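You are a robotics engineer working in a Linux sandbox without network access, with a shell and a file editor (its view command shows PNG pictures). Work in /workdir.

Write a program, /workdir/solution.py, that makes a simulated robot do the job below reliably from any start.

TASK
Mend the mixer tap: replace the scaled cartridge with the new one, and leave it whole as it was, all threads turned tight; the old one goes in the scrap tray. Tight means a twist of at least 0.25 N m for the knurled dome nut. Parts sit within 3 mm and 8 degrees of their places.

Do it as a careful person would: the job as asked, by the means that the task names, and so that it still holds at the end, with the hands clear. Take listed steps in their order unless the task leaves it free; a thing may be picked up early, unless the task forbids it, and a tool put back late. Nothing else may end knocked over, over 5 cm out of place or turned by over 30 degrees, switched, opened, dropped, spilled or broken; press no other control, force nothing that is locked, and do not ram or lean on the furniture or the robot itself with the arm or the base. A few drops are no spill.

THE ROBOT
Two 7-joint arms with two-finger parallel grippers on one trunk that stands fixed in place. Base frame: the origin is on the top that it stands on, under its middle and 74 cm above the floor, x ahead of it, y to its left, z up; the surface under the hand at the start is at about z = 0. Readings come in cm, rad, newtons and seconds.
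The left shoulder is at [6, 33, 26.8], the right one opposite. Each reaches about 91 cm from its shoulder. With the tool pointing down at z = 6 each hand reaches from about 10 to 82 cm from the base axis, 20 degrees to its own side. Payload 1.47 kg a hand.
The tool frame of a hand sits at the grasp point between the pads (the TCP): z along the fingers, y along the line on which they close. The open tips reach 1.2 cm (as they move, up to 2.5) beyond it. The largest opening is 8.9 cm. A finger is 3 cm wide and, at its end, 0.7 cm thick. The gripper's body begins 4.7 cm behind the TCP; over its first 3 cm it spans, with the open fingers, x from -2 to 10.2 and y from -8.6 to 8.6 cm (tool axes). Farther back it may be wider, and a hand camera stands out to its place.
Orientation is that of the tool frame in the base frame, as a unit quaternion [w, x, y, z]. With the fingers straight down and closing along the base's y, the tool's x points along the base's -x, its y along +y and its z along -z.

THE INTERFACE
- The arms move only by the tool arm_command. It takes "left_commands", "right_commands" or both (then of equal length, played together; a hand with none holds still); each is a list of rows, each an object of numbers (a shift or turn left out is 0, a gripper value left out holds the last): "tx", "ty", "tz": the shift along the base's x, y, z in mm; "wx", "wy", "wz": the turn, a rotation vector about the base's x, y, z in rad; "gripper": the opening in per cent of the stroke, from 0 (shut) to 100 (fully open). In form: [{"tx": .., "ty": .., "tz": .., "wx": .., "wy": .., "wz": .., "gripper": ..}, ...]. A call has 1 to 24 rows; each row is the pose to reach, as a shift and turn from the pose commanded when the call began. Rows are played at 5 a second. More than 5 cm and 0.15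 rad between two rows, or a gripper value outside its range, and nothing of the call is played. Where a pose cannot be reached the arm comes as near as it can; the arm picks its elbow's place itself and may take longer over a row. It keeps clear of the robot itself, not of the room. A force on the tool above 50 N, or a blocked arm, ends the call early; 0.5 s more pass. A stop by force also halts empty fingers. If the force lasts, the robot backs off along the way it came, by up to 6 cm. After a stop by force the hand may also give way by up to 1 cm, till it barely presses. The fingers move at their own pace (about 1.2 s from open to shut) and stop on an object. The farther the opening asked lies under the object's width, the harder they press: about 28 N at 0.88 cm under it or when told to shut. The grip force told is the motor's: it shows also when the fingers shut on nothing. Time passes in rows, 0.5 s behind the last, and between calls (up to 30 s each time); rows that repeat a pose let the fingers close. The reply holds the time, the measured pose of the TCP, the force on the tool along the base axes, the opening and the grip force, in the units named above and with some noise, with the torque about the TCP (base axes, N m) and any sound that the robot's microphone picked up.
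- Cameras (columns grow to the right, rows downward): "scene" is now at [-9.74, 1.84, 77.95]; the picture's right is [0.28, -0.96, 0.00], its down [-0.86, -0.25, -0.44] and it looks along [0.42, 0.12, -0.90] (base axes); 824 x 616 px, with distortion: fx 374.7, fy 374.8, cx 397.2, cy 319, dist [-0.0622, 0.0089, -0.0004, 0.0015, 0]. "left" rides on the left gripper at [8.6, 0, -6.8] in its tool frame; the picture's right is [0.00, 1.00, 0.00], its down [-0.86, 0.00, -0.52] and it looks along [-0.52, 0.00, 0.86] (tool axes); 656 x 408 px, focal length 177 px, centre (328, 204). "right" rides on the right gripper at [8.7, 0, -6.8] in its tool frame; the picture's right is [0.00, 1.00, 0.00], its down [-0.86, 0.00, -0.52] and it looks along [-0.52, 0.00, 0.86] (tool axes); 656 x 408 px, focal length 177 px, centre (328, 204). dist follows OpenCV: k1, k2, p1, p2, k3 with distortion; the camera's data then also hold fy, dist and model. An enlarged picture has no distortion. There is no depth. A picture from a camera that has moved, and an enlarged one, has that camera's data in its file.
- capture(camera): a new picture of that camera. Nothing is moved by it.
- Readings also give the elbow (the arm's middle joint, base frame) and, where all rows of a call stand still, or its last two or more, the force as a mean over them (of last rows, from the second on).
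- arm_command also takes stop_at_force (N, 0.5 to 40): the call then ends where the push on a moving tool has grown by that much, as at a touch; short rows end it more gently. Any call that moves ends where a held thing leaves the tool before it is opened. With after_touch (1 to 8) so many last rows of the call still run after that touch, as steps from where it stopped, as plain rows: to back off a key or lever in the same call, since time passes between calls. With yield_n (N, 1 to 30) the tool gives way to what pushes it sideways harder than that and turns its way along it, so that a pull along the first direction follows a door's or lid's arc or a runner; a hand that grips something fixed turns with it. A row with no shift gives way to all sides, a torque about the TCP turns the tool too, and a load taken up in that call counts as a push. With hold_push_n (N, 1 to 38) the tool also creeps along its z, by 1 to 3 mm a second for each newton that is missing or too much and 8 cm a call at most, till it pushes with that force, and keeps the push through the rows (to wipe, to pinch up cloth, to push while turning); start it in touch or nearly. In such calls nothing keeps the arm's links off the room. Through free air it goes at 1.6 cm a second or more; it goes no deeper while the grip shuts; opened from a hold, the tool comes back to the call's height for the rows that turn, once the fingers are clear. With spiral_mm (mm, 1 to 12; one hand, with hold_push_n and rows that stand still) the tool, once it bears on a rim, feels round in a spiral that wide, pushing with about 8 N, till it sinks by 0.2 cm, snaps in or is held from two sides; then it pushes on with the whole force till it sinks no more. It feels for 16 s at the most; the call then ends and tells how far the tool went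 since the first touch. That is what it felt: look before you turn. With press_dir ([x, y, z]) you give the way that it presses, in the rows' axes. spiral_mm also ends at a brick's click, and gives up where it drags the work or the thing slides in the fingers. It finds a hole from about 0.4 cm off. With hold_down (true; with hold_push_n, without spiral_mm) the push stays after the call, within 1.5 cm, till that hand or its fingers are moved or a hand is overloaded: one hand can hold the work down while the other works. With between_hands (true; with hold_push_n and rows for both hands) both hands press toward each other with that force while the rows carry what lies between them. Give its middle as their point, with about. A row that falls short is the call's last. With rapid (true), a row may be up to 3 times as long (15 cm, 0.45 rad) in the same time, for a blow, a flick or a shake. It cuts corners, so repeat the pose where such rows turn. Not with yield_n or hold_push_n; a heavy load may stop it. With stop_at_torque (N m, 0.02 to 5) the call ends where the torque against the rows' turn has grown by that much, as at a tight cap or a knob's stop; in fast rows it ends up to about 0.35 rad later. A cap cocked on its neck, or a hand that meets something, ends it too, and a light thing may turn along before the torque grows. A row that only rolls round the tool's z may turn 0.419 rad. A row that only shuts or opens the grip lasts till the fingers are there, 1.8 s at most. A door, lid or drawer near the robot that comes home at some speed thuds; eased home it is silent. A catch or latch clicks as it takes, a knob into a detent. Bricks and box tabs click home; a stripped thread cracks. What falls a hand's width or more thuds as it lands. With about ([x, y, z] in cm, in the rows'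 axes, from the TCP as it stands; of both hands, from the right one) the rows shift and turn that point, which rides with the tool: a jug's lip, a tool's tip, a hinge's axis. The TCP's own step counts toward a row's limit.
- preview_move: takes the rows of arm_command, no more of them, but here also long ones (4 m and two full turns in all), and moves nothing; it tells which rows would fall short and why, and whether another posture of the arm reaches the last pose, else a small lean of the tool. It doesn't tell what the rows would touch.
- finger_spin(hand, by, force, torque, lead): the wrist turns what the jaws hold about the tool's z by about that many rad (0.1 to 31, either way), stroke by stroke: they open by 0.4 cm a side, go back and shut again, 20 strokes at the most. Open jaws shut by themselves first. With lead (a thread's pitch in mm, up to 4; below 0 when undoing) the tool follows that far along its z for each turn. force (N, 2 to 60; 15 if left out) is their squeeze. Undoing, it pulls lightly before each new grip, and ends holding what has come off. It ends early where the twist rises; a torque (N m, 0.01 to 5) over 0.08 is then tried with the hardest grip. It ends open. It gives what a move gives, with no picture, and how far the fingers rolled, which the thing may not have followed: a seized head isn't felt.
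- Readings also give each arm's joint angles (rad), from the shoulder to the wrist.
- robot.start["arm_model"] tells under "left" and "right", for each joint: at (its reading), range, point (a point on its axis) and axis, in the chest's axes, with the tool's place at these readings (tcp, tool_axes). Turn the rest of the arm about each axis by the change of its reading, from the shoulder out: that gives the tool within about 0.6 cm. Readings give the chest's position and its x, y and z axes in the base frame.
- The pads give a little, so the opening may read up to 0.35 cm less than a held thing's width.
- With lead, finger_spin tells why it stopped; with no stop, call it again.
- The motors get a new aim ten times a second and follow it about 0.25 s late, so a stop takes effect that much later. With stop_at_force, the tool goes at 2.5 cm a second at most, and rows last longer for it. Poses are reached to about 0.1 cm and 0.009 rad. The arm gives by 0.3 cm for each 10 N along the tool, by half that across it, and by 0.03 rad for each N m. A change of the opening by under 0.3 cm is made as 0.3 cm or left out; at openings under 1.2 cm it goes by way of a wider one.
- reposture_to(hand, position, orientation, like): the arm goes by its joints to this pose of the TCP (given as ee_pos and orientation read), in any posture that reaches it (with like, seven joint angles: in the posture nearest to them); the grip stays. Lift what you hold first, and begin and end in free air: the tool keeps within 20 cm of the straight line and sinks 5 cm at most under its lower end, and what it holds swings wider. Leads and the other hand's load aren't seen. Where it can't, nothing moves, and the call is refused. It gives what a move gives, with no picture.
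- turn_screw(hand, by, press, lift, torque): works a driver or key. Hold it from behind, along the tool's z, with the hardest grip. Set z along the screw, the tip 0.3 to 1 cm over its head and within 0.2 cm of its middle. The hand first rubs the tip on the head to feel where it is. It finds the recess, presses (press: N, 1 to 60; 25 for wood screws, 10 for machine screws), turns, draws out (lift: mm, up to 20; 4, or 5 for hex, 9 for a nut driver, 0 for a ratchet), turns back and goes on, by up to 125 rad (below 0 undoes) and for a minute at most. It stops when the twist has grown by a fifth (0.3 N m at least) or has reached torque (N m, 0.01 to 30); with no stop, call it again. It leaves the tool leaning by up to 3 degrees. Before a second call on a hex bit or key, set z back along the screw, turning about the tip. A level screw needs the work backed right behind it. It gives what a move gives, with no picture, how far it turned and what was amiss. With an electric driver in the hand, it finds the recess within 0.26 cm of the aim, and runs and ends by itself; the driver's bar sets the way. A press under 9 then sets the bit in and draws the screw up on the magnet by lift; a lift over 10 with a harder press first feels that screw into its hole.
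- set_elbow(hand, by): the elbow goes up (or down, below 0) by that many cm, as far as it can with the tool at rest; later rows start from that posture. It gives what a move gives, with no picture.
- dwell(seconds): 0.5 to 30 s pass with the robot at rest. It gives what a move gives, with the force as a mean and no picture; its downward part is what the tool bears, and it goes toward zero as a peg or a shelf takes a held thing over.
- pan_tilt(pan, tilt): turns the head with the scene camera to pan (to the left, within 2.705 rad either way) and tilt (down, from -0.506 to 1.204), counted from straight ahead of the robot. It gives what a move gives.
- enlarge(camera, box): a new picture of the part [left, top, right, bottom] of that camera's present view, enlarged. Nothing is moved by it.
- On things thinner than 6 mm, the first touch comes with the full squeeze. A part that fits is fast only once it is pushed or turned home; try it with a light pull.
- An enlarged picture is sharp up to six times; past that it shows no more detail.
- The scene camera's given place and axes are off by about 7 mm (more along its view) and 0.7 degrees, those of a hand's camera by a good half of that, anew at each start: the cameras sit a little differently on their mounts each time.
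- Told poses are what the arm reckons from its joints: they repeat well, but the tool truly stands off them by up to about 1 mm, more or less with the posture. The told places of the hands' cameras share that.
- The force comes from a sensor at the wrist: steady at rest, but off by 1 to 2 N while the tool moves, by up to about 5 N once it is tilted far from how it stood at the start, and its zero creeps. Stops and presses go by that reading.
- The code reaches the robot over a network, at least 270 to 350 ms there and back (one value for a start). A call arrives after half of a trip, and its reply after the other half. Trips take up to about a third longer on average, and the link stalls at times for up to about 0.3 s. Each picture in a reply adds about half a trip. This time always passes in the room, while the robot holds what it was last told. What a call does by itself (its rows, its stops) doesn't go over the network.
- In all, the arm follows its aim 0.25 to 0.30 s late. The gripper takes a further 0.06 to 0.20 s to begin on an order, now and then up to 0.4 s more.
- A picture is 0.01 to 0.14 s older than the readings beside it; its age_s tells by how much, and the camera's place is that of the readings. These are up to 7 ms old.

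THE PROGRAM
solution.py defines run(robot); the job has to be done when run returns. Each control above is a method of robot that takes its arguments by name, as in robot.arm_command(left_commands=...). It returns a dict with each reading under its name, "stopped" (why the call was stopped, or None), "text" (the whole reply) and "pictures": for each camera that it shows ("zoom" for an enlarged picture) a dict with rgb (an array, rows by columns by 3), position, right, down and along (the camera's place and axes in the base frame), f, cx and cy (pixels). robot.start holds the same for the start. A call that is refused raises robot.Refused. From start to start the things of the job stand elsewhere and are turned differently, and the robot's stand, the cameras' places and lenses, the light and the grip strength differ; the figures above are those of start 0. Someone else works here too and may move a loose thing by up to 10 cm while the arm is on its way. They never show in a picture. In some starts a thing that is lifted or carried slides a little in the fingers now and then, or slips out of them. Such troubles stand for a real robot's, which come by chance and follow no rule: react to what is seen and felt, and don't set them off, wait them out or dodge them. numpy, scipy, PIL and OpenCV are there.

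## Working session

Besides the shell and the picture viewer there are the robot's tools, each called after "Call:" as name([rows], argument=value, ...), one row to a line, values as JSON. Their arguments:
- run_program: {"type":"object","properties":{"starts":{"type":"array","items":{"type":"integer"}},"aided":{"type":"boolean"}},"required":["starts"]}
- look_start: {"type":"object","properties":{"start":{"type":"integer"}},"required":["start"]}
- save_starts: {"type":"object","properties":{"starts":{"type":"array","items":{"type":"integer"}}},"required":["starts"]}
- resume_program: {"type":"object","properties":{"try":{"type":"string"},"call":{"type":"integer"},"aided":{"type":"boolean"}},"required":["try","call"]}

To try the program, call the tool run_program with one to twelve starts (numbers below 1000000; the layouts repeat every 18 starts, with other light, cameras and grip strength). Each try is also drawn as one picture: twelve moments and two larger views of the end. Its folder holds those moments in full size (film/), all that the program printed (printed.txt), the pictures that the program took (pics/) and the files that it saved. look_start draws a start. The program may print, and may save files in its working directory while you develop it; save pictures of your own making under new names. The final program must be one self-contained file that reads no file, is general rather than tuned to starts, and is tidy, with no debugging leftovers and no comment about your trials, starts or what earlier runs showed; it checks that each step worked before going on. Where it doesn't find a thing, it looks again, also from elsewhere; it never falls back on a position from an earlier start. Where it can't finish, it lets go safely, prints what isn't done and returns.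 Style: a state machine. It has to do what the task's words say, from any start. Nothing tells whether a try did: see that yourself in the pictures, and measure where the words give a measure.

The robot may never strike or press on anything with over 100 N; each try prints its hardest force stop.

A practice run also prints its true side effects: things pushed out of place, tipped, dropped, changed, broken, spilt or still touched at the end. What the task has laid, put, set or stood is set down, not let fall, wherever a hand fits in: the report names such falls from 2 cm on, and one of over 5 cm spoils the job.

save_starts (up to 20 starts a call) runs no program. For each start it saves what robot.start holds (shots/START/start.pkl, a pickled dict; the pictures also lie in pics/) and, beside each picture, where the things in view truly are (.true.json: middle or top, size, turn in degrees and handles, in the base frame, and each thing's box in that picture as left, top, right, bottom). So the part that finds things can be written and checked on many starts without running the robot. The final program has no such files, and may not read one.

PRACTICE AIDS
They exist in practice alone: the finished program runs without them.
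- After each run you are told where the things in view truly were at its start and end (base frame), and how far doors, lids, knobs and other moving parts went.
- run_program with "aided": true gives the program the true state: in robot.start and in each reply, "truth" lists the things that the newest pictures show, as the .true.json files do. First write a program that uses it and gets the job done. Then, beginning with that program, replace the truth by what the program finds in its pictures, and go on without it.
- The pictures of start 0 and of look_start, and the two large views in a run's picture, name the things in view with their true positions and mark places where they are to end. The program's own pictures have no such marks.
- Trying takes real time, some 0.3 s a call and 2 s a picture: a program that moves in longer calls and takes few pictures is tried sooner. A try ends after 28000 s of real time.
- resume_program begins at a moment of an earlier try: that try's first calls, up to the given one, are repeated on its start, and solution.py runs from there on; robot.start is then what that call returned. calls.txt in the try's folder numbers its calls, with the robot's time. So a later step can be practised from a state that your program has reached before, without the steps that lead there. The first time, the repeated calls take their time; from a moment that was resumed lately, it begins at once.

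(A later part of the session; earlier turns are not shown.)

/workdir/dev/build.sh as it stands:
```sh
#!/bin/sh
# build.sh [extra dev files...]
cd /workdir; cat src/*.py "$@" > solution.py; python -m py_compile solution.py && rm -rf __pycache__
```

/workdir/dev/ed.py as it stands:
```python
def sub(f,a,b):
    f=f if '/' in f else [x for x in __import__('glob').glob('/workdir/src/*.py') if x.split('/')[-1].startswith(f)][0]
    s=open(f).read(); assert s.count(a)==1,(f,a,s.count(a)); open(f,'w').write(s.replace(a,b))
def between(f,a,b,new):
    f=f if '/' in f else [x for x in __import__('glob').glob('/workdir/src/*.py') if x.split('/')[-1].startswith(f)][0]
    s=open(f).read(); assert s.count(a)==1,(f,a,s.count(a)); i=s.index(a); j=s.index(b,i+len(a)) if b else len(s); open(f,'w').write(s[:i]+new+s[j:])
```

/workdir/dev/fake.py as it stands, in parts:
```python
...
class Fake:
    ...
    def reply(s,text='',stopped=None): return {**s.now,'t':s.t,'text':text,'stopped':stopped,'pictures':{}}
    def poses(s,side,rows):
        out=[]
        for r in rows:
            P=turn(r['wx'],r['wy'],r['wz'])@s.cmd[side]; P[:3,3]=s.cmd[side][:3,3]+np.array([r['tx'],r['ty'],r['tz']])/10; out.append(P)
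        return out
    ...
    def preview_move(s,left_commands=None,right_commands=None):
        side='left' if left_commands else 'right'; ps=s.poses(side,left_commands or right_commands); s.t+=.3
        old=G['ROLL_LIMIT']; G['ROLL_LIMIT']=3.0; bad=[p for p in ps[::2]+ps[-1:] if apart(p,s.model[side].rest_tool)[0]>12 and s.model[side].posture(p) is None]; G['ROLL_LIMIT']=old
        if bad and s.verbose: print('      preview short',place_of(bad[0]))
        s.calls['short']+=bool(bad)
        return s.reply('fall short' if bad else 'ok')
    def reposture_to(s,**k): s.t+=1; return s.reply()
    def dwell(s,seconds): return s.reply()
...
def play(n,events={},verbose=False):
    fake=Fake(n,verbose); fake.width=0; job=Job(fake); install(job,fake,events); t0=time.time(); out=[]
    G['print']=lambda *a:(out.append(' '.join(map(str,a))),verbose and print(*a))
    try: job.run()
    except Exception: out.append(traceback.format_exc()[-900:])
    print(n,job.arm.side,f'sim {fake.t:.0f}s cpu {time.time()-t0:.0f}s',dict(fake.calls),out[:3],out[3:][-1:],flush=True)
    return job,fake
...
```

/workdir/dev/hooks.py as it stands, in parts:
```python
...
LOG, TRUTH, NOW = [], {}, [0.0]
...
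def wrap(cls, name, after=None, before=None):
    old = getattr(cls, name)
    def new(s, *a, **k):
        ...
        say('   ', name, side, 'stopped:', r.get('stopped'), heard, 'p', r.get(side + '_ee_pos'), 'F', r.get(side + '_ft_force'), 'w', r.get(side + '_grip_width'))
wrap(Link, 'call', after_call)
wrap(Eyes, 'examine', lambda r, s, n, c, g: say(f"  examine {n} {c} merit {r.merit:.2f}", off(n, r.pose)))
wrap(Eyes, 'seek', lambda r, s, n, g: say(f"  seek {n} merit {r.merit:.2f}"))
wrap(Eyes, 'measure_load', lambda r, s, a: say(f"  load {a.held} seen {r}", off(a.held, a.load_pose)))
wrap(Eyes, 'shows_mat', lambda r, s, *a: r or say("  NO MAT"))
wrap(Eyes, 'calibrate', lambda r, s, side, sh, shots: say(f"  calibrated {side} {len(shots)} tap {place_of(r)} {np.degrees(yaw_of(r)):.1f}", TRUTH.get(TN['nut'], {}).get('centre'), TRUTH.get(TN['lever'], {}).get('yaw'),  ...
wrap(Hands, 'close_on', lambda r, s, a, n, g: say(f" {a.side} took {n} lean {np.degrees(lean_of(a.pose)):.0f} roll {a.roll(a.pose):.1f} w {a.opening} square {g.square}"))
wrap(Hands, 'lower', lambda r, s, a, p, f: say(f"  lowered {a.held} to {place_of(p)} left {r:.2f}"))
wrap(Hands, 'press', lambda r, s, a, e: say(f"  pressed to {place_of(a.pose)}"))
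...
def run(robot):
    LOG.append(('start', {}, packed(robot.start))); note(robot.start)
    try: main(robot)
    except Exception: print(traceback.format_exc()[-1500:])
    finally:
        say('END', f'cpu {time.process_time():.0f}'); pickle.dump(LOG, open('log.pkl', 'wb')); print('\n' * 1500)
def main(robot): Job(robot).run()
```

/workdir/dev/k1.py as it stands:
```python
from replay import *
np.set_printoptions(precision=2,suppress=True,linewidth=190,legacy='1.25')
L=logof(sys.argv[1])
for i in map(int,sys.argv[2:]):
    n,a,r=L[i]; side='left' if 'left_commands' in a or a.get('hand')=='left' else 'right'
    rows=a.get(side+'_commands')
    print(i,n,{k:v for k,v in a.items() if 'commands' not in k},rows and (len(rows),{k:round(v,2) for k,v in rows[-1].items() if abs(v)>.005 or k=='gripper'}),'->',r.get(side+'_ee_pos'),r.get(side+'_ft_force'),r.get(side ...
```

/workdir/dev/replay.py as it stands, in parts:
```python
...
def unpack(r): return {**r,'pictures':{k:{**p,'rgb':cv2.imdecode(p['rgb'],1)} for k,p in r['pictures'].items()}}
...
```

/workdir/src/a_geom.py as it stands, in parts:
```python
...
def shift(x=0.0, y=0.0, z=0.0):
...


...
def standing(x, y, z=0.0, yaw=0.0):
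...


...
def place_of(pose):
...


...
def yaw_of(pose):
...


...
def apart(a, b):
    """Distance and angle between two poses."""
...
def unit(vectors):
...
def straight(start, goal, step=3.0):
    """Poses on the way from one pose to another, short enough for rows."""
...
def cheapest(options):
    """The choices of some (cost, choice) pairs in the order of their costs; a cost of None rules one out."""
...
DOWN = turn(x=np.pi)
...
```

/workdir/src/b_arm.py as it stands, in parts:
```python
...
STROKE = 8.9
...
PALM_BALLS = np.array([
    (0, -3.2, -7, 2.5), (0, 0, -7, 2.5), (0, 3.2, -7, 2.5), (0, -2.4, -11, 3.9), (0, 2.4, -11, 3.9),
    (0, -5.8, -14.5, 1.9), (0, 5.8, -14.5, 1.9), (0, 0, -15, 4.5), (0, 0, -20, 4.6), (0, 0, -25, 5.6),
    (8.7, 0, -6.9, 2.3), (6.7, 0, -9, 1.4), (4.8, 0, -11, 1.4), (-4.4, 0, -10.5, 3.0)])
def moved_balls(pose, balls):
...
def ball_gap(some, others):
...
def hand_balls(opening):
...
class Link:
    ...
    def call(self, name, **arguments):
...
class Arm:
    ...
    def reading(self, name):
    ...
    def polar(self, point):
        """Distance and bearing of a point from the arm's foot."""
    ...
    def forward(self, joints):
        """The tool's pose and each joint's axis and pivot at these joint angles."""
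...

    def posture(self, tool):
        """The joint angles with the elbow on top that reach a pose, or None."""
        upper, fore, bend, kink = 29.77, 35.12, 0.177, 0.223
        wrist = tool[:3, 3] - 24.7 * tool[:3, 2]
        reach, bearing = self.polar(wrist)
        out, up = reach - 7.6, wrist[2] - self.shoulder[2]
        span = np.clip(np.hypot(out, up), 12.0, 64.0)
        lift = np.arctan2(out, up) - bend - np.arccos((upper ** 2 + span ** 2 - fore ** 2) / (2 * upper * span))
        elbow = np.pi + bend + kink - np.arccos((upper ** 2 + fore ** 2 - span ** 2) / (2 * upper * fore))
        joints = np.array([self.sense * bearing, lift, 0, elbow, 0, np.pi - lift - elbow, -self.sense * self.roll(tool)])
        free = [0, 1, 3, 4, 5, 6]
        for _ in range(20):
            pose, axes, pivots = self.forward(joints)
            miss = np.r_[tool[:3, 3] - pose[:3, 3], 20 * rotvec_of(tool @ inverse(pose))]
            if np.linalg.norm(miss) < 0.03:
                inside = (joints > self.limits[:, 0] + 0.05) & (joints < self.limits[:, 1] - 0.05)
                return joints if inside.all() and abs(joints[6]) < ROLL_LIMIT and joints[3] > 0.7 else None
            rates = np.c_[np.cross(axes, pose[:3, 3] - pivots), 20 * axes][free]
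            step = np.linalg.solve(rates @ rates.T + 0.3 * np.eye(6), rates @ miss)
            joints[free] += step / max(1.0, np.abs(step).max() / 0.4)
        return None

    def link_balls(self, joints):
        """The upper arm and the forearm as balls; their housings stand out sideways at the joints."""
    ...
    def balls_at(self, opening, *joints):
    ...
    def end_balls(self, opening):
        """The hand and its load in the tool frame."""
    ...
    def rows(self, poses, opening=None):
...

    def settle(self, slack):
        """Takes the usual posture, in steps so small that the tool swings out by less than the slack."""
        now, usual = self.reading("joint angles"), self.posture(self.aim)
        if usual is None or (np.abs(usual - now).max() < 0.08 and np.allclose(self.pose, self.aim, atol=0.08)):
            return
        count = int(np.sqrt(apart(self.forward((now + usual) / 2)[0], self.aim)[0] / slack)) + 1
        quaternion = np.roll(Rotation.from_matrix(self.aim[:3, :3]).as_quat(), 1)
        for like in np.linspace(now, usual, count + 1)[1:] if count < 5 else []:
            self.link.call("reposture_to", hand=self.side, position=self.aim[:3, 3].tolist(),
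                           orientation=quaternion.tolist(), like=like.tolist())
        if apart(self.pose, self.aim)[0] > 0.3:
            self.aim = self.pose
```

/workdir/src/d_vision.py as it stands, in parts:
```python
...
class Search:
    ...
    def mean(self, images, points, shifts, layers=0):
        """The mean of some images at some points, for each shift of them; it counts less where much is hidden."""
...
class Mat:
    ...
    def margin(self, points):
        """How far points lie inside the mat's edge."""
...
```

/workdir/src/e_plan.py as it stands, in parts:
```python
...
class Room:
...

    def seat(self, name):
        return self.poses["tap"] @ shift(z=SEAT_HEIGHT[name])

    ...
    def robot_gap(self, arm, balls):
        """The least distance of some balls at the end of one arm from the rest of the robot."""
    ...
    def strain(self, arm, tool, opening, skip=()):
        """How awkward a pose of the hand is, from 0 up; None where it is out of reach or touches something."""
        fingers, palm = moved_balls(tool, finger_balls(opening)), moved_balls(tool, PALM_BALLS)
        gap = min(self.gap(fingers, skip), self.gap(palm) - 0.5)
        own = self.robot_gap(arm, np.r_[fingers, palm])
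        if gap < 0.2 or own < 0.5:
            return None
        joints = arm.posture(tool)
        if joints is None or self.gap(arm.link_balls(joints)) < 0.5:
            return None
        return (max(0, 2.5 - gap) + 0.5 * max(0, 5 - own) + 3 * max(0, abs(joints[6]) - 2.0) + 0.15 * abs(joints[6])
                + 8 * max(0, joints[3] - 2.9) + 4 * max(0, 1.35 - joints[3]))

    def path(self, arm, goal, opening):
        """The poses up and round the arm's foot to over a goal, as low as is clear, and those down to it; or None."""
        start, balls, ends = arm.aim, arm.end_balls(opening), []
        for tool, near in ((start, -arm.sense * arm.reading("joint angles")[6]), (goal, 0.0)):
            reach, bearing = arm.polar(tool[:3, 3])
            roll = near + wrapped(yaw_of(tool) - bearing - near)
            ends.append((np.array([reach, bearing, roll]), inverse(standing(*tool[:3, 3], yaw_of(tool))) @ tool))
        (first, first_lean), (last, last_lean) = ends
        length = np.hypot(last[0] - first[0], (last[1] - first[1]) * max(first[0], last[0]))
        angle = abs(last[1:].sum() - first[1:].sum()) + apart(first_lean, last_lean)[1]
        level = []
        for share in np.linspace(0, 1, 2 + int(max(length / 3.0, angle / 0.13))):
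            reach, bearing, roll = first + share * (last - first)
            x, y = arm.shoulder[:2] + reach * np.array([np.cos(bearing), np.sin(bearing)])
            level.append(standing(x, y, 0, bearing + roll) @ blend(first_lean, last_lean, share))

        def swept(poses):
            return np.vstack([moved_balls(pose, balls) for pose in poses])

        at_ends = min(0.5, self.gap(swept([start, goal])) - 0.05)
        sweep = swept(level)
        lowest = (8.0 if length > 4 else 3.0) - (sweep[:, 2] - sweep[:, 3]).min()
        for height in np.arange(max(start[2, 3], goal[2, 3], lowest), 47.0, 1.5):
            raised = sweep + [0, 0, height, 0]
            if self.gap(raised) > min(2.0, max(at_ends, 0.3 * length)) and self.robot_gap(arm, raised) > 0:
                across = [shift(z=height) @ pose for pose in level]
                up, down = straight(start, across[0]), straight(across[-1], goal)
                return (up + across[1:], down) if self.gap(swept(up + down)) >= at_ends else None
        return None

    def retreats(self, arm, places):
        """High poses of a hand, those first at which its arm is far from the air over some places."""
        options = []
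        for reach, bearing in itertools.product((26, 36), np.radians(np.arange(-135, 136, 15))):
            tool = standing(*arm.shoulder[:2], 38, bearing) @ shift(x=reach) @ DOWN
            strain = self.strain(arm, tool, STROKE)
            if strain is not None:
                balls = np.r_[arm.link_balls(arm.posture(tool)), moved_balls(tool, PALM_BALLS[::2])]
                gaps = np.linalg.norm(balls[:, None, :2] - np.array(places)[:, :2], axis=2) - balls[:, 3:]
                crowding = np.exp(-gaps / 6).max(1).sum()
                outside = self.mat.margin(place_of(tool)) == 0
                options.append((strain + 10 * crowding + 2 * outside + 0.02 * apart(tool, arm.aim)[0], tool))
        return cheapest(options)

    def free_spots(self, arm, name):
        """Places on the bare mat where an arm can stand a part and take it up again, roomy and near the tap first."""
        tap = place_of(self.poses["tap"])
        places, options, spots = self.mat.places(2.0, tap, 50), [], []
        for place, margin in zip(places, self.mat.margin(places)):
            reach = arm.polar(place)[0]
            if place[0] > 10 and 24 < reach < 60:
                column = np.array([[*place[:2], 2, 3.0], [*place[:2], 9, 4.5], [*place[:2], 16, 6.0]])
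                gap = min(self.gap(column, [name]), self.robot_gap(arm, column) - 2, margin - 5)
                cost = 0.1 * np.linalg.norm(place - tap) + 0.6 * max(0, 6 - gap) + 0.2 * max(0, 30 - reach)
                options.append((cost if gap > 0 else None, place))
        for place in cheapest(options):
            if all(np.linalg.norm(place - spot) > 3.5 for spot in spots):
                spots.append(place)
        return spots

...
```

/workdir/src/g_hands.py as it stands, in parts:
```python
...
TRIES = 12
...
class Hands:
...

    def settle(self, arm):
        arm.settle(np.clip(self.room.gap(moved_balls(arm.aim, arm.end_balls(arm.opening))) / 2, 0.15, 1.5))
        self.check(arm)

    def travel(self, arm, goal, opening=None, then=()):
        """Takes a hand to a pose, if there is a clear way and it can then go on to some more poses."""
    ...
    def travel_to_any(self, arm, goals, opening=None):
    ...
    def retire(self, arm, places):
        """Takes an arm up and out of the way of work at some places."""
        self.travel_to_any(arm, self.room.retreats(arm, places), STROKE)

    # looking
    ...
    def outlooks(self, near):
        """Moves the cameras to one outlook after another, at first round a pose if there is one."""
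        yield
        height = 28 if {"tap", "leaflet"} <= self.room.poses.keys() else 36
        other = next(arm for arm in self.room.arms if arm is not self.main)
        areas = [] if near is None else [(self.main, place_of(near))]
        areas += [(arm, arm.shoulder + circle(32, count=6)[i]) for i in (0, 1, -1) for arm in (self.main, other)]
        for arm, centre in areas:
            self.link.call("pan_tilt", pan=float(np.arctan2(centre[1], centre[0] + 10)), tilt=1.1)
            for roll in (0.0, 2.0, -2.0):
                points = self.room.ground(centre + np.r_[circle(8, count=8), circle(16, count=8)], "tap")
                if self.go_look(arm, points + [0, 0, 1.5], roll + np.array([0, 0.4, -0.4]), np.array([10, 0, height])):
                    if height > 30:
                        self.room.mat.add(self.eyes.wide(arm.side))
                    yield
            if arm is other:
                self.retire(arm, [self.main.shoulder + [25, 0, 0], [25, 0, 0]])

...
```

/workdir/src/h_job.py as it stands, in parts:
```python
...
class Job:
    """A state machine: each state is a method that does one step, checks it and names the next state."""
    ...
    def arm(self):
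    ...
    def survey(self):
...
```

```bash
cd /workdir/dev; python - <<'E'
from ed import *
sub('./replay.py','''            s.i+=1
''','''            if name=='reposture_to' and s.log[s.i+1][0]!=name: return unpack([e for e in s.log[:s.i+1] if 'left_ee_pos' in e[2]][-1][2])
            s.i+=1
            while s.i<len(s.log) and s.log[s.i][0]=='reposture_to'!=name: s.i+=1
            if s.i<len(s.log)-3 and s.log[s.i][0]!=name:
                for k in (1,2):
                    if s.log[s.i+k][0]==name: s.i+=k; break
                else:
                    if name=='arm_command': s.i-=1; return unpack([e for e in s.log[:s.i+1] if 'left_ee_pos' in e[2]][-1][2])
''')
sub('./hooks.py','''wrap(Link, 'call', after_call)
''','''wrap(Link, 'call', after_call)
SEEN = []
def record(kind):
    def f(s, *a):
        SEEN.append((kind, len(LOG), [x.side if isinstance(x, Arm) else x for x in a], dict(s.room.poses), {x.side: (x.held, x.hold and tuple(x.hold)) for x in s.room.arms}, dict(s.corrections), list(s.link.pictures)))
    return f
for _n in ('examine', 'measure_load', 'seek'): wrap(Eyes, _n, before=record(_n))
''')
sub('./hooks.py',"pickle.dump(LOG, open('log.pkl', 'wb'));","pickle.dump(LOG, open('log.pkl', 'wb')); pickle.dump(SEEN, open('seen.pkl', 'wb'));")
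E
python replay.py 016 | cut -c1-200 | grep -E 'calib|examine|load|stop:|Setb'
```

```text
[2 t0]   examine leaflet scene merit 0.90 at [ 50.43 -12.18  -0.19] yaw -102 tilt 1 | err [-0.52 -0.6  -0.38] -0deg truetilt 0
[3 t0]   examine whole left merit 0.76 at [ 23.12 -15.12  -0.11] yaw 0 tilt 0
[4 t0]   examine tray right merit 0.98 at [ 17.27 -47.57  -0.05] yaw 88 tilt 0 | err [ 0.07  0.33 -0.06] 0deg truetilt 0 BAD
[5 t0]   examine new left merit 0.76 at [ 29.66 -31.94   0.03] yaw 172 tilt 0 | err [0.16 0.16 0.02] -1deg truetilt 0
[35 t53]   calibrated right 8 tap [ 23.04 -15.06   0.  ] 0.1 [23.0, -15.0, 10.9] 0.0 [ 0.13 -0.04 -0.  ] [-0.44 -0.51 -0.45]
[39 t62]   examine leaflet right merit 0.70 at [ 50.75 -11.29   0.17] yaw -102 tilt 1 | err [ 0.15  0.34 -0.08] -0deg truetilt 0
[56 t88]   load lever seen True at [25.49  6.03  7.63] yaw -27 tilt 0 | err [0.02 0.02 0.02] -0deg truetilt 0
[62 t97]   examine lever right merit 0.84 at [25.64  6.04  0.02] yaw -27 tilt 0 | err [ 0.11 -0.01  0.02] 0deg truetilt 0
[83 t314]   load nut seen True at [36.03  3.05  7.51] yaw 5 tilt 0 | err [-0.07 -0.05 -0.  ] -0deg truetilt 1
[89 t323]   examine nut right merit 0.96 at [36.06  3.    0.11] yaw -0 tilt 0 | err [0.17 0.   0.09] -0deg truetilt 0
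[105 t354]   examine tray right merit 0.65 at [ 17.4  -47.8   -0.11] yaw 88 tilt 0 | err [ 0.2   0.11 -0.15] 0deg truetilt 0
[106 t354]   load old seen True at [ 17.08 -47.36   7.04] yaw -142 tilt 3 | err [-0.01  0.   -0.06] -0deg truetilt 0
[112 t363]   examine old right merit 0.76 at [ 17.47 -47.82   0.4 ] yaw -142 tilt 0 | err [ 0.06 -0.12 -0.  ] 0deg truetilt 0
[117 t372]   examine new right merit 0.81 at [ 29.59 -32.05   0.03] yaw 174 tilt 0 | err [0.09 0.05 0.02] 1deg truetilt 0
[127 t386]   load new seen True at [ 23.02 -15.13  12.18] yaw -180 tilt 1 | err [0.02 0.1  0.16] 0deg truetilt 1
[148 t426]   examine new right merit 0.67 at [ 23.13 -14.99   7.73] yaw -179 tilt 1 | err [ 0.08 -0.07 -0.  ] 0deg truetilt 1
[154 t437]   examine nut right merit 0.94 at [36.04  3.    0.09] yaw -0 tilt 0 | err [0.15 0.   0.07] 0deg truetilt 0
[164 t450]   load nut seen True at [ 22.99 -15.09  15.63] yaw 0 tilt 0 | err [0.09 0.02 0.02] 0deg truetilt 0
[170 t461]   examine nut right merit 0.80 at [ 23.05 -15.05  10.26] yaw -0 tilt 0 | err [ 0.05 -0.05  0.06] -0deg truetilt 0
[182 t582]   examine nut right merit 0.85 at [ 23.03 -15.07   9.73] yaw -120 tilt 0 | err [ 0.03 -0.07  0.13] -0deg truetilt 0
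[189 t593]   examine lever right merit 0.89 at [25.62  6.03  0.01] yaw -26 tilt 0 | err [ 0.12 -0.04  0.01] 1deg truetilt 0
[199 t608]   load lever seen True at [ 23.01 -14.93  15.65] yaw -4 tilt 3 | err [-0.04  0.1   0.36] -0deg truetilt 2 BAD
[205 t616]   examine lever right merit 0.78 at [ 23.09 -15.03  12.58] yaw 1 tilt 1 | err [0.06 0.04 0.14] -0deg truetilt 1
[232 t658]   examine lever right merit 0.75 at [ 22.97 -15.06  12.34] yaw 1 tilt 0 | err [-0.05  0.04 -0.06] 0deg truetilt 0
[238 t668]   examine old right merit 0.79 at [ 17.46 -47.79   0.41] yaw -143 tilt 0 | err [ 0.05 -0.09  0.01] -1deg truetilt 0
[239 t668]   examine tray right merit 0.89 at [ 17.08 -47.74  -0.71] yaw 88 tilt 1 | err [-0.13  0.18 -0.82] 0deg truetilt 0 BAD
```

```bash
cd /workdir/dev; cat > x7.py <<'E'
def main(robot):
    j=Job(robot); j.survey(); room=j.room; R,L=room.arms; tap=place_of(room.poses['tap'])
    print(room.mat.limits)
    for bearing,reach in ((-30,26),(0,26),(30,26),(60,30),(90,30),(90,44),(120,44)):
        tool=standing(*L.shoulder[:2],38,np.radians(bearing))@shift(x=reach)@DOWN
        ok=j.hands.travel(L,tool,STROKE); print('LEFT',bearing,reach,ok,L.reading('joint angles'),room.strain(L,tool,STROKE))
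        if not ok: continue
        d=unit(np.r_[L.shoulder[:2]-tap[:2],0])
        for roll in (-2,-1,0,1,2):
            res=[]
            for off in (-4,-2,0,2,4):
                t=standing(*(tap+off*d)[:2],12.1,R.polar(tap)[1]+roll)@DOWN
                mid=standing(*(tap-12*d)[:2],25,yaw_of(t))@DOWN
                txt=robot.preview_move(**R.rows(straight(R.aim,mid,9)[::2]+[mid]+straight(mid,t,3)))['text']
                res.append(f"{room.robot_gap(R,moved_balls(t,hand_balls(7))):.1f}{'X' if 'fall short' in txt else ' '}")
                if off==0: why=txt[:150] if 'fall short' in txt else ''
            print('  roll',roll,res,why)
        j.link.call('capture',camera='scene')
E
./build.sh dev/hooks.py dev/x7.py
```

```text
(no output)
```

Call:
run_program(starts=[0], aided=true)

```text
start 0: the program ran to its end; ended at 117 s after 220 calls; force stops 0; side effects: none; picture: runs/017_start0/film.png
truly, at the start (base frame, cm): new cartridge middle [13.0, 10.1, 3.3], turned 11.0 degrees; knurled dome nut middle [18.0, 25.0, 10.9], turned 0.0 degrees; tap lever middle [18.0, 21.5, 14.1], turned 0.0 degrees; scrap top [18.9, -10.4, 0.4], turned -65.0 degrees; leaflet middle [39.6, 37.4, 13.3], turned -75.0 degrees; scrap tray middle [18.9, -10.4, 1.5], turned -65.0 degrees
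truly, at the end (base frame, cm): new cartridge middle [13.0, 10.1, 3.3], turned 11.0 degrees; knurled dome nut middle [18.0, 25.0, 10.9], turned 0.0 degrees; tap lever middle [18.0, 21.5, 14.1], turned 0.0 degrees; scrap top [18.9, -10.4, 0.4], turned -65.0 degrees; scrap tray middle [18.9, -10.4, 1.5], turned -65.0 degrees; leaflet middle [39.6, 37.4, 13.3], turned -75.0 degrees
'-4.1X'] right hand would fall short: row 8, 9, 10, 11, 12, 13, 14, 15, 16, 17 (row 8: joint 7 at its end (1 is at the shoulder); short by 0.5 cm and 0.07 rad;
  roll -1 ['1.6 ', '-0.3 ', '-2.1X', '-3.8X', '-5.0X'] right hand would fall short: row 18 (row 18: the arm would meet the other arm; short by 0.5 cm and 0.0 rad; no clear posture reaches the last pose fro
  roll 0 ['2.7 ', '0.9 ', '-0.9X', '-2.6X', '-4.1X'] right hand would fall short: row 14 (row 14: the arm would meet the other arm; short by 1.0 cm and 0.0 rad; no clear posture reaches the last pose fro
  roll 1 ['2.1 ', '0.2X', '-1.7X', '-3.5X', '-5.1X'] right hand would fall short: row 8, 9, 10 (row 8: the arm would meet the other arm; short by 1.1 cm and 0.0 rad; no clear posture reaches the last pos
  roll 2 ['2.0 ', '0.0 ', '-1.9X', '-3.7X', '-5.3X'] right hand would fall short: row 9 (row 9: the arm would meet the other arm; short by 0.5 cm and 0.0 rad; no clear posture reaches the last pose from 
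[46 t109] END cpu 13
```

```bash
cd /workdir; grep -v '^$' runs/017_start0/printed.txt | cut -c1-230
```

```text
[1 t0] == survey cpu 1
[2 t0]   examine leaflet right merit 0.73 at [39.67 38.2   0.48] yaw -73 tilt 1 | err [0.26 0.6  0.01] 2deg truetilt 0
[2 t0]   seek leaflet merit 0.73
[3 t0]   examine whole right merit 0.76 at [17.98 25.37  0.77] yaw 0 tilt 1
[3 t0]   seek whole merit 0.76
[4 t0]   examine tray left merit 0.94 at [ 19.37 -10.37   0.  ] yaw 114 tilt 0 | err [ 0.46  0.03 -0.04] -1deg truetilt 0 BAD
[4 t0]   seek tray merit 0.94
[5 t0]   examine new scene merit 0.63 at [13.65  9.41  0.12] yaw -167 tilt 2 | err [ 0.54 -0.7   0.06] 2deg truetilt 0 BAD
[6 t0]   examine new scene merit 0.56 at [13.58  9.41  0.01] yaw -167 tilt 0 | err [ 0.57 -0.68  0.01] 2deg truetilt 0 BAD
[7 t0]   examine new scene merit 0.62 at [13.67  9.43  0.12] yaw 13 tilt 2 | err [ 0.55 -0.69  0.06] 2deg truetilt 0 BAD
[8 t0]   examine new scene merit 0.57 at [13.58  9.4   0.01] yaw 13 tilt 0 | err [ 0.58 -0.69  0.  ] 2deg truetilt 0 BAD
[8 t0]   seek new merit 0.63
[ 77.43  79.64  76.65  69.    88.23 102.96 110.66]
LEFT -30 26 True [ 0.5  -0.71  0.01  2.21  0.01  1.65 -0.01] 1.553118306631866
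  roll -2 ['2.0X', '3.0X', '1.0X', '-1.0X', '-3.0X'] right hand would fall short: row 5, 6, 7, 8, 9, 10, 11, 12, 13, 14, 15, 16, 17 (row 5: joint 7 at its end (1 is at the shoulder); short by 0.8 cm and 
  roll -1 ['2.0X', '3.7X', '2.4X', '0.6X', '-1.3X'] right hand would fall short: row 6, 7, 8, 9, 10, 11, 12, 13, 14, 15, 16, 17, 18 (row 6: the arm would meet the other arm; short by 1.3 cm and 0.192 ra
  roll 0 ['2.0X', '3.3X', '1.3X', '-0.6X', '-2.5X'] right hand would fall short: row 4, 5, 6, 7, 8, 9, 10, 11, 12, 13, 14 (row 4: the arm would meet the other arm; short by 1.3 cm and 0.122 rad; no clea
  roll 1 ['2.0X', '0.2X', '-1.7X', '-3.5X', '-5.1X'] right hand would fall short: row 2, 3, 4, 5, 6, 7, 8, 9, 10 (row 2: the arm would meet the other arm; short by 1.3 cm and 0.052 rad; no clear posture 
  roll 2 ['2.0X', '3.7X', '2.5X', '1.0X', '-1.0X'] right hand would fall short: row 2, 3, 4, 5, 6, 7, 8, 9 (row 2: the arm would meet the other arm; short by 10.6 cm and 0.14 rad; no clear posture reac
LEFT 0 26 True [ 0.   -0.71 -0.    2.21  0.    1.65  0.  ] 0.00017708690355597065
  roll -2 ['3.8X', '2.3X', '0.9X', '-1.0X', '-3.0X'] right hand would fall short: row 8, 9, 10, 11, 12, 13, 14, 15, 16, 17 (row 8: joint 7 at its end (1 is at the shoulder); short by 0.5 cm and 0.07 rad;
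  roll -1 ['3.8 ', '2.0 ', '0.3 ', '-1.3X', '-2.6X'] 
  roll 0 ['2.1 ', '0.3 ', '-1.3 ', '-2.6X', '-3.3X'] 
  roll 1 ['2.1 ', '0.2X', '-1.7X', '-3.5X', '-5.1X'] right hand would fall short: row 9, 10 (row 9: the arm would meet the other arm; short by 0.4 cm and 0.0 rad; no clear posture reaches the last pose f
  roll 2 ['3.1 ', '1.8 ', '0.7X', '-0.5X', '-1.7X'] right hand would fall short: row 8, 9 (row 8: the arm would meet the other arm; short by 3.2 cm and 0.0 rad; another posture of the arm reaches the la
LEFT 30 26 True [-0.49 -0.71 -0.02  2.21 -0.02  1.65  0.02] 0.00017708690355589324
  roll -2 ['0.5X', '-1.0X', '-2.1X', '-3.5X', '-5.1X'] right hand would fall short: row 8, 9, 10, 11, 12, 13, 14, 15, 16, 17 (row 8: joint 7 at its end (1 is at the shoulder); short by 0.5 cm and 0.07 rad;
  roll -1 ['1.2 ', '-0.6X', '-2.2X', '-3.6X', '-5.1X'] right hand would fall short: row 17, 18 (row 17: the arm would meet the other arm; short by 2.0 cm and 0.0 rad; no clear posture reaches the last pose
  roll 0 ['-1.2 ', '-3.1X', '-4.9X', '-6.0X', '-5.3X'] right hand would fall short: row 11, 12, 13, 14 (row 11: the arm would meet the other arm; short by 1.2 cm and 0.0 rad; no clear posture reaches the l
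  roll 1 ['1.9 ', '0.1X', '-1.8X', '-3.5X', '-5.1X'] right hand would fall short: row 8, 9, 10 (row 8: the arm would meet the other arm; short by 3.2 cm and 0.0 rad; no clear posture reaches the last pos
  roll 2 ['1.8 ', '0.1X', '-1.8X', '-3.5X', '-5.1X'] right hand would fall short: row 6, 7, 8, 9 (row 6: the arm would meet the other arm; short by 0.7 cm and 0.0 rad; no clear posture reaches the last p
LEFT 60 30 True [-1.04 -0.58 -0.    2.13 -0.    1.59  0.  ] 0.00016509842525635663
  roll -2 ['-1.2X', '-2.8X', '-4.0X', '-5.6X', '-7.5X'] right hand would fall short: row 8, 9, 10, 11, 12, 13, 14, 15, 16, 17 (row 8: joint 7 at its end (1 is at the shoulder); short by 0.5 cm and 0.07 rad;
  roll -1 ['-0.9 ', '-2.6X', '-3.9X', '-5.6X', '-7.5X'] right hand would fall short: row 16, 17, 18 (row 16: the arm would meet the other arm; short by 0.6 cm and 0.0 rad; no clear posture reaches the last 
  roll 0 ['-1.9X', '-3.6X', '-5.0X', '-5.6X', '-7.5X'] right hand would fall short: row 11, 12, 13, 14 (row 11: the arm would meet the other arm; short by 2.7 cm and 0.0 rad; no clear posture reaches the l
  roll 1 ['-0.1X', '-1.7X', '-3.6X', '-5.6X', '-7.5X'] right hand would fall short: row 6, 7, 8, 9, 10 (row 6: the arm would meet the other arm; short by 3.1 cm and 0.0 rad; no clear posture reaches the la
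  roll 2 ['-0.1X', '-1.8X', '-3.6X', '-5.6X', '-7.5X'] right hand would fall short: row 7, 8, 9 (row 7: the arm would meet the other arm; short by 0.9 cm and 0.0 rad; no clear posture reaches the last pose
LEFT 90 30 True [-1.51 -0.58 -0.04  2.13 -0.02  1.59  0.02] 0.00016509842525631676
  roll -2 ['-1.2X', '-3.1X', '-4.9X', '-6.6X', '-7.9X'] right hand would fall short: row 8, 9, 10, 11, 12, 13, 14, 15, 16, 17 (row 8: joint 7 at its end (1 is at the shoulder); short by 0.5 cm and 0.07 rad;
  roll -1 ['-1.2X', '-3.1X', '-4.9X', '-6.7X', '-7.9X'] right hand would fall short: row 16, 17, 18 (row 16: the arm would meet the other arm; short by 2.6 cm and 0.0 rad; no clear posture reaches the last 
  roll 0 ['-1.2X', '-3.1X', '-4.9X', '-6.6X', '-7.9X'] right hand would fall short: row 12, 13, 14 (row 12: the arm would meet the other arm; short by 3.1 cm and 0.0 rad; no clear posture reaches the last 
  roll 1 ['-1.2X', '-3.1X', '-4.9X', '-6.6X', '-7.9X'] right hand would fall short: row 5, 6, 7, 8, 9, 10 (row 5: the arm would meet the other arm; short by 1.3 cm and 0.0 rad; no clear posture reaches the
  roll 2 ['-1.2X', '-3.1X', '-4.9X', '-6.6X', '-7.9X'] right hand would fall short: row 7, 8, 9 (row 7: the arm would meet the other arm; short by 1.1 cm and 0.0 rad; no clear posture reaches the last pose
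LEFT 90 44 True [-1.48 -0.12 -0.09  1.74 -0.01  1.52  0.01] 0.0001388468967591522
  roll -2 ['0.0X', '-1.5X', '-3.4X', '-5.2X', '-6.9X'] right hand would fall short: row 8, 9, 10, 11, 12, 13, 14, 15, 16, 17 (row 8: joint 7 at its end (1 is at the shoulder); short by 0.5 cm and 0.07 rad;
  roll -1 ['-0.8 ', '-2.8X', '-4.8X', '-6.8X', '-6.9X'] right hand would fall short: row 16, 17, 18 (row 16: the arm would meet the other arm; short by 2.7 cm and 0.0 rad; no clear posture reaches the last 
  roll 0 ['0.4 ', '-1.5X', '-3.4X', '-5.2X', '-6.9X'] right hand would fall short: row 13, 14 (row 13: the arm would meet the other arm; short by 0.9 cm and 0.0 rad; no clear posture reaches the last pose
  roll 1 ['0.4X', '-1.5X', '-3.4X', '-5.2X', '-6.9X'] right hand would fall short: row 6, 7, 8, 9, 10 (row 6: the arm would meet the other arm; short by 2.1 cm and 0.0 rad; no clear posture reaches the la
  roll 2 ['-0.3 ', '-2.3X', '-4.2X', '-6.1X', '-6.9X'] right hand would fall short: row 7, 8, 9 (row 7: the arm would meet the other arm; short by 0.4 cm and 0.0 rad; no clear posture reaches the last pose
LEFT 120 44 True [-1.92 -0.12 -0.16  1.73 -0.02  1.52  0.01] 0.00013884689675918376
  roll -2 ['2.7X', '0.9X', '-0.9X', '-2.6X', '-4.1X'] right hand would fall short: row 8, 9, 10, 11, 12, 13, 14, 15, 16, 17 (row 8: joint 7 at its end (1 is at the shoulder); short by 0.5 cm and 0.07 rad;
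  roll -1 ['1.6 ', '-0.3 ', '-2.1X', '-3.8X', '-5.0X'] right hand would fall short: row 18 (row 18: the arm would meet the other arm; short by 0.5 cm and 0.0 rad; no clear posture reaches the last pose fro
  roll 0 ['2.7 ', '0.9 ', '-0.9X', '-2.6X', '-4.1X'] right hand would fall short: row 14 (row 14: the arm would meet the other arm; short by 1.0 cm and 0.0 rad; no clear posture reaches the last pose fro
  roll 1 ['2.1 ', '0.2X', '-1.7X', '-3.5X', '-5.1X'] right hand would fall short: row 8, 9, 10 (row 8: the arm would meet the other arm; short by 1.1 cm and 0.0 rad; no clear posture reaches the last pos
  roll 2 ['2.0 ', '0.0 ', '-1.9X', '-3.7X', '-5.3X'] right hand would fall short: row 9 (row 9: the arm would meet the other arm; short by 0.5 cm and 0.0 rad; no clear posture reaches the last pose from 
[46 t109] END cpu 13
```

```bash
cd /workdir/dev; python - <<'E'
from ed import *
between('e','    def retreats(','    def free_spots','''    def retreats(self, arm, places):
        """High poses of a hand, those first at which its arm leaves the other one most room at some places."""
        worker, needed, options = self.other(arm), [], []
        for place, z, roll in itertools.product(places, (10, 24), (-1.8, -0.6, 0.6, 1.8)):
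            tool = standing(*place[:2], z, worker.polar(place)[1] + roll) @ DOWN
            joints = worker.posture(tool)
            needed.append(np.vstack([moved_balls(tool, PALM_BALLS)] + ([] if joints is None else [worker.link_balls(joints)])))
        for reach, bearing in itertools.product((26, 36), np.radians(np.arange(-120, 121, 10))):
            tool = standing(*arm.shoulder[:2], 38, bearing) @ shift(x=reach) @ DOWN
            strain = self.strain(arm, tool, STROKE)
            if strain is not None:
                balls = arm.balls_at(STROKE, *arm.posture(tool))
                crowding = np.mean([np.exp(-ball_gap(balls, each) / 6) for each in needed])
                outside = self.mat.margin(place_of(tool)) == 0
                options.append((0.3 * strain + 30 * crowding + 2 * outside + 0.02 * apart(tool, arm.aim)[0], tool))
        return cheapest(options)

''')
sub('e','''    def seat(self, name):''','''    def other(self, arm):
        return next(each for each in self.arms if each is not arm)

    def seat(self, name):''')
sub('e','if gap < 0.2 or own < 0.5:','if gap < 0.2 or own < -0.8:')
sub('e','''        sweep = swept(level)
''','''        own_at_ends = min(0.0, self.robot_gap(arm, swept([start, goal])) - 0.05)
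        sweep = swept(level)
''')
sub('e','self.robot_gap(arm, raised) > 0:','self.robot_gap(arm, raised) > own_at_ends:')
sub('g','''        other = next(arm for arm in self.room.arms if arm is not self.main)
        areas =''','''        other = self.room.other(self.main)
        areas =''')
sub('g','''        other = next(arm for arm in self.room.arms if arm is not self.main)
        places =''','''        other = self.room.other(self.main)
        places =''')
sub('./fake.py',"    print(n,job.arm.side,","    print(n,job.arm.side,'idle',place_of(job.room.other(job.arm).pose),")
E
export OMP_NUM_THREADS=1 OPENBLAS_NUM_THREADS=1; python fake.py 0; (timeout 560 python fake.py 1 2 3 4 5 6 7 8 9 | cut -c1-400) & (timeout 560 python fake.py 15 10 11 12 13 14 16 17 | cut -c1-400); wait
```

```text
Setback in measuring the tap: the tap cannot be seen from enough sides.
   43 right takes lever at [18.  25.  12.4] tilt 0 lean 0 roll 0.2 w 3.8
Setback in taking the lever off: there is no way to bring the lever to its place.
Setback in taking the lever off: there is no way to bring the lever to its place.
Setback in taking the lever off: there is no way to bring the lever to its place.
Setback in taking the lever off: there is no way to bring the lever to its place.
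Setback in taking the lever off: there is no way to bring the lever to its place.
Setback in taking the lever off: there is no way to bring the lever to its place.
   67 puts lever at [37.15  4.28  0.  ] tilt 180 0
Setback in undoing the dome nut: the dome nut is out of reach.
Setback in undoing the dome nut: the dome nut is out of reach.
Setback in undoing the dome nut: the dome nut is out of reach.
Setback in undoing the dome nut: the dome nut is out of reach.
Setback in undoing the dome nut: the dome nut is out of reach.
Setback in undoing the dome nut: the dome nut is out of reach.
Setback in undoing the dome nut: the dome nut is out of reach.
Not done: undoing the dome nut; putting the scaled cartridge in the tray; fitting the new cartridge; setting the dome nut on; tightening the dome nut; setting the lever on; pressing the lever home; the last look
0 right idle [37.17 14.99 38.  ] sim 69s cpu 15s {'short': 0, 'shots': 6, 'puts': 1} ['Setback in measuring the tap: the tap cannot be seen from enough sides.', 'Setback in taking the lever off: there is no way to bring the lever to its place.', 'Setback in taking the lever off: there is no way to bring the lever to its place.'] ['Not done: undoing the dome nut; putting the scaled cartridge in the tray; fitting the new cartridge; setting the dome nut on; tightening the dome nut; setting the lever on; pressing the lever home; the last look']
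1 left idle [ 31.61 -28.49  38.  ] sim 231s cpu 6s {'short': 0, 'shots': 8, 'puts': 8} ['The tap is mended.'] []
2 right idle [31.61 28.5  38.  ] sim 149s cpu 13s {'short': 1, 'shots': 16, 'puts': 3} ['Setback in undoing the dome nut: the dome nut is out of reach.', 'Setback in undoing the dome nut: the dome nut is out of reach.', 'Setback in undoing the dome nut: the dome nut is out of reach.'] ['Not done: undoing the dome nut; putting the scaled cartridge in the tray; fitting the new cartridge; setting the
3 right idle [41.46 26.74 38.  ] sim 210s cpu 5s {'short': 0, 'shots': 8, 'puts': 7} ['The tap is mended.'] []
4 left idle [ 32.   -32.99  38.  ] sim 230s cpu 5s {'short': 0, 'shots': 8, 'puts': 8} ['The tap is mended.'] []
5 right idle [41.45 26.74 38.  ] sim 203s cpu 9s {'short': 0, 'shots': 8, 'puts': 7} ['The tap is mended.'] []
6 right idle [31.99 33.   38.  ] sim 208s cpu 5s {'short': 0, 'shots': 8, 'puts': 7} ['The tap is mended.'] []
7 left idle [ 31.61 -28.48  38.  ] sim 203s cpu 5s {'short': 0, 'shots': 8, 'puts': 7} ['The tap is mended.'] []
8 left idle [ 31.99 -33.    38.  ] sim 206s cpu 5s {'short': 0, 'shots': 8, 'puts': 7} ['The tap is mended.'] []
9 right idle [39.83 20.66 38.  ] sim 197s cpu 5s {'short': 0, 'shots': 8, 'puts': 7} ['The tap is mended.'] []
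15 right idle [42. 33. 38.] sim 277s cpu 6s {'short': 0, 'shots': 8, 'puts': 10} ['Setback in fitting the new cartridge: there is no way to bring the new cartridge to its place.', 'Setback in setting the lever on: there is no way to bring the lever to its place.', 'Setback in setting the lever on: there is no way to bring the lever to its place.'] ['The tap is mended.']
10 right idle [39.83 20.69 38.  ] sim 89s cpu 9s {'short': 0, 'shots': 8, 'puts': 2} ['Setback in undoing the dome nut: the dome nut is out of reach.', 'Setback in undoing the dome nut: the dome nut is out of reach.', 'Setback in undoing the dome nut: the dome nut is out of reach.'] ['Not done: undoing the dome nut; putting the scaled cartridge in the tray; fitting the new cartridge; setting the d
11 right idle [39.81 20.68 38.  ] sim 195s cpu 5s {'short': 0, 'shots': 8, 'puts': 7} ['The tap is mended.'] []
12 right idle [41.47 26.76 38.  ] sim 204s cpu 17s {'short': 0, 'shots': 8, 'puts': 7} ['The tap is mended.'] []
13 right idle [31.61 28.48 38.  ] sim 238s cpu 5s {'short': 0, 'shots': 8, 'puts': 8} ['The tap is mended.'] []
14 right idle [31.61 28.5  38.  ] sim 225s cpu 6s {'short': 0, 'shots': 8, 'puts': 8} ['The tap is mended.'] []
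16 right idle [41.44 39.25 38.  ] sim 205s cpu 7s {'short': 0, 'shots': 8, 'puts': 7} ['The tap is mended.'] []
17 left idle [ 41.45 -26.75  38.  ] sim 198s cpu 5s {'short': 0, 'shots': 8, 'puts': 7} ['The tap is mended.'] []
```

```bash
cd /workdir/dev; python - <<'E'
from ed import *
between('e','    def retreats(','    def free_spots','''    def retreats(self, arm, places):
        """High poses of a hand with their postures, those first at which the arm is far from the air over some places."""
        def crowding(joints):
            balls = arm.balls_at(STROKE, *joints)[len(arm.foot):]
            balls = balls[balls[:, 3] > 3]
            gaps = np.linalg.norm(balls[:, None, :2] - np.array(places)[:, :2], axis=2) - balls[:, 3:]
            return np.exp(-gaps / 6).max(1).sum() + 0.05 * abs(joints[2]) + 10 * (self.gap(balls) < 3)

        options = []
        for reach, bearing in itertools.product((26, 36), np.radians(np.arange(-120, 121, 15))):
            tool = standing(*arm.shoulder[:2], 38, bearing) @ shift(x=reach) @ DOWN
            strain = self.strain(arm, tool, STROKE)
            if strain is not None:
                postures = (arm.posture(tool, swivel) for swivel in (0, -0.6, 0.6, -1.2, 1.2))
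                joints = min((each for each in postures if each is not None), key=crowding)
                outside = self.mat.margin(place_of(tool)) == 0
                options.append((strain + 10 * crowding(joints) + 2 * outside + 0.02 * apart(tool, arm.aim)[0], (tool, joints)))
        return cheapest(options)

''')
sub('b','''    def posture(self, tool):
        """The joint angles with the elbow on top that reach a pose, or None."""''','''    def posture(self, tool, swivel=0.0):
        """The joint angles that reach a pose with the elbow on top, or swivelled aside; or None."""''')
sub('b','joints = np.array([self.sense * bearing, lift, 0, elbow, 0, np.pi - lift - elbow, -self.sense * self.roll(tool)])',
 'joints = np.array([self.sense * bearing - swivel, lift, swivel, elbow, 0, np.pi - lift - elbow,\n                           -self.sense * self.roll(tool)])')
between('b','    def settle(self, slack):',None,'''    def settle(self, slack, joints=None):
        """Takes a posture, the usual one if none is given, in steps so small that the tool strays by less than the slack."""
        now, joints = self.reading("joint angles"), self.posture(self.aim) if joints is None else joints
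        if joints is None or (np.abs(joints - now).max() < 0.08 and np.allclose(self.pose, self.aim, atol=0.08)):
            return
        count = int(np.sqrt(apart(self.forward((now + joints) / 2)[0], self.aim)[0] / slack)) + 1
        quaternion = np.roll(Rotation.from_matrix(self.aim[:3, :3]).as_quat(), 1)
        for like in np.linspace(now, joints, count + 1)[1:] if count < 5 else []:
            self.link.call("reposture_to", hand=self.side, position=self.aim[:3, 3].tolist(),
                           orientation=quaternion.tolist(), like=like.tolist())
        if apart(self.pose, self.aim)[0] > 0.3:
            self.aim = self.pose
''')
sub('g','''    def settle(self, arm):
        arm.settle(np.clip(self.room.gap(moved_balls(arm.aim, arm.end_balls(arm.opening))) / 2, 0.15, 1.5))''','''    def settle(self, arm, joints=None):
        gap = self.room.gap(moved_balls(arm.aim, arm.end_balls(arm.opening)))
        arm.settle(np.clip(gap / 2, 0.15, 1.5), joints)''')
sub('g','''        self.travel_to_any(arm, self.room.retreats(arm, places), STROKE)
''','''        for tool, joints in self.room.retreats(arm, places)[:TRIES]:
            if self.travel(arm, tool, STROKE):
                self.settle(arm, joints)
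                return
''')
sub('./fake.py',"    def reposture_to(s,**k): s.t+=1; return s.reply()","    def reposture_to(s,hand,like,**k): s.t+=1; s.now[hand+'_joint angles']=like; return s.reply()")
sub('./fake.py',"place_of(job.room.other(job.arm).pose),","place_of(job.room.other(job.arm).pose),job.room.other(job.arm).reading('joint angles')[:3],")
E
export OMP_NUM_THREADS=1 OPENBLAS_NUM_THREADS=1; python fake.py 0; (timeout 560 python fake.py 1 2 3 4 5 6 7 8 9 | cut -c1-400) & (timeout 560 python fake.py 15 10 11 12 13 14 16 17 | cut -c1-400); wait
```

```text
   44 right takes lever at [18.  25.  12.4] tilt 0 lean 0 roll 0.2 w 3.8
   59 puts lever at [30.22  6.4   0.  ] tilt 180 0
   67 right takes nut at [18.  25.   9.6] tilt 0 lean 0 roll -1.1 w 5.25
   84 puts nut at [42.  3.  0.] tilt 180 0
   94 right takes old at [18.  25.   7.7] tilt 0 lean 15 roll -1.3 w 1.0
   109 puts old at [ 18.9 -10.4   0.4] tilt 165 0
   117 right takes new at [13.  10.1  0. ] tilt 0 lean 0 roll -1.2 w 1.0
   130 puts new at [18.  25.   7.7] tilt 180 0
   140 right takes nut at [42.  3.  0.] tilt 0 lean 0 roll -0.0 w 5.25
   155 puts nut at [18.  25.   9.6] tilt 180 0
   163 right takes nut at [18.  25.   9.6] tilt 0 lean 0 roll -1.1 w 5.25
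   166 puts nut at [18.  25.   9.6] tilt 180 0
   174 right takes lever at [30.22  6.4   0.  ] tilt 0 lean 0 roll 0.5 w 3.8
   188 puts lever at [18.  25.  12.4] tilt 180 0
The tap is mended.
0 right idle [18.99 55.51 38.  ] [ 0.32 -1.11 -0.6 ] sim 203s cpu 7s {'short': 0, 'shots': 8, 'puts': 7} ['The tap is mended.'] []
1 left idle [ 32. -33.  38.] [ 0.   -0.71  0.  ] sim 231s cpu 6s {'short': 0, 'shots': 8, 'puts': 8} ['The tap is mended.'] []
2 right idle [28.52 46.01 38.  ] [ 0.84 -1.1  -0.6 ] sim 200s cpu 6s {'short': 0, 'shots': 8, 'puts': 7} ['The tap is mended.'] []
3 right idle [24.39 51.37 38.  ] [ 0.58 -1.11 -0.6 ] sim 209s cpu 5s {'short': 0, 'shots': 8, 'puts': 7} ['The tap is mended.'] []
4 left idle [ 32.   -32.99  38.  ] [ 0.   -0.71  0.  ] sim 230s cpu 6s {'short': 0, 'shots': 8, 'puts': 8} ['The tap is mended.'] []
5 right idle [40.77 23.67 38.  ] [ 0.26 -0.38  0.  ] sim 203s cpu 9s {'short': 0, 'shots': 8, 'puts': 7} ['The tap is mended.'] []
6 right idle [31.99 33.   38.  ] [-0.   -0.71  0.  ] sim 208s cpu 5s {'short': 0, 'shots': 8, 'puts': 7} ['The tap is mended.'] []
7 left idle [ 40.77 -23.67  38.  ] [ 1.09 -0.49 -0.6 ] sim 204s cpu 6s {'short': 0, 'shots': 8, 'puts': 7} ['The tap is mended.'] []
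8 left idle [ 31.99 -33.    38.  ] [ 0.   -0.71  0.  ] sim 206s cpu 5s {'short': 0, 'shots': 8, 'puts': 7} ['The tap is mended.'] []
9 right idle [40.77 23.65 38.  ] [ 0.26 -0.38  0.  ] sim 198s cpu 5s {'short': 0, 'shots': 8, 'puts': 7} ['The tap is mended.'] []
15 right idle [24.38 51.38 38.  ] [ 0.58 -1.11 -0.6 ] sim 218s cpu 6s {'short': 4, 'shots': 8, 'puts': 7} ['The tap is mended.'] []
10 right idle [28.52 46.   38.  ] [ 0.83 -1.1  -0.6 ] sim 197s cpu 5s {'short': 0, 'shots': 8, 'puts': 7} ['The tap is mended.'] []
11 right idle [40.75 23.67 38.  ] [ 0.26 -0.38  0.  ] sim 196s cpu 5s {'short': 0, 'shots': 8, 'puts': 7} ['The tap is mended.'] []
12 right idle [31.13 39.74 38.  ] [ 1.11 -1.11 -0.6 ] sim 203s cpu 18s {'short': 0, 'shots': 8, 'puts': 7} ['The tap is mended.'] []
13 right idle [31.11 26.26 38.  ] [ 0.26 -0.71  0.  ] sim 238s cpu 6s {'short': 0, 'shots': 8, 'puts': 8} ['The tap is mended.'] []
14 right idle [40.77 23.69 38.  ] [ 0.26 -0.38  0.  ] sim 225s cpu 6s {'short': 0, 'shots': 8, 'puts': 8} ['The tap is mended.'] []
16 right idle [28.51 46.   38.  ] [ 0.84 -1.11 -0.6 ] sim 200s cpu 8s {'short': 0, 'shots': 8, 'puts': 7} ['The tap is mended.'] []
17 left idle [ 19.   -55.52  38.  ] [ 0.32 -1.11 -0.6 ] sim 202s cpu 5s {'short': 0, 'shots': 8, 'puts': 7} ['The tap is mended.'] []
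```

```bash
cd /workdir; dev/build.sh dev/hooks.py
```

```text
(no output)
```

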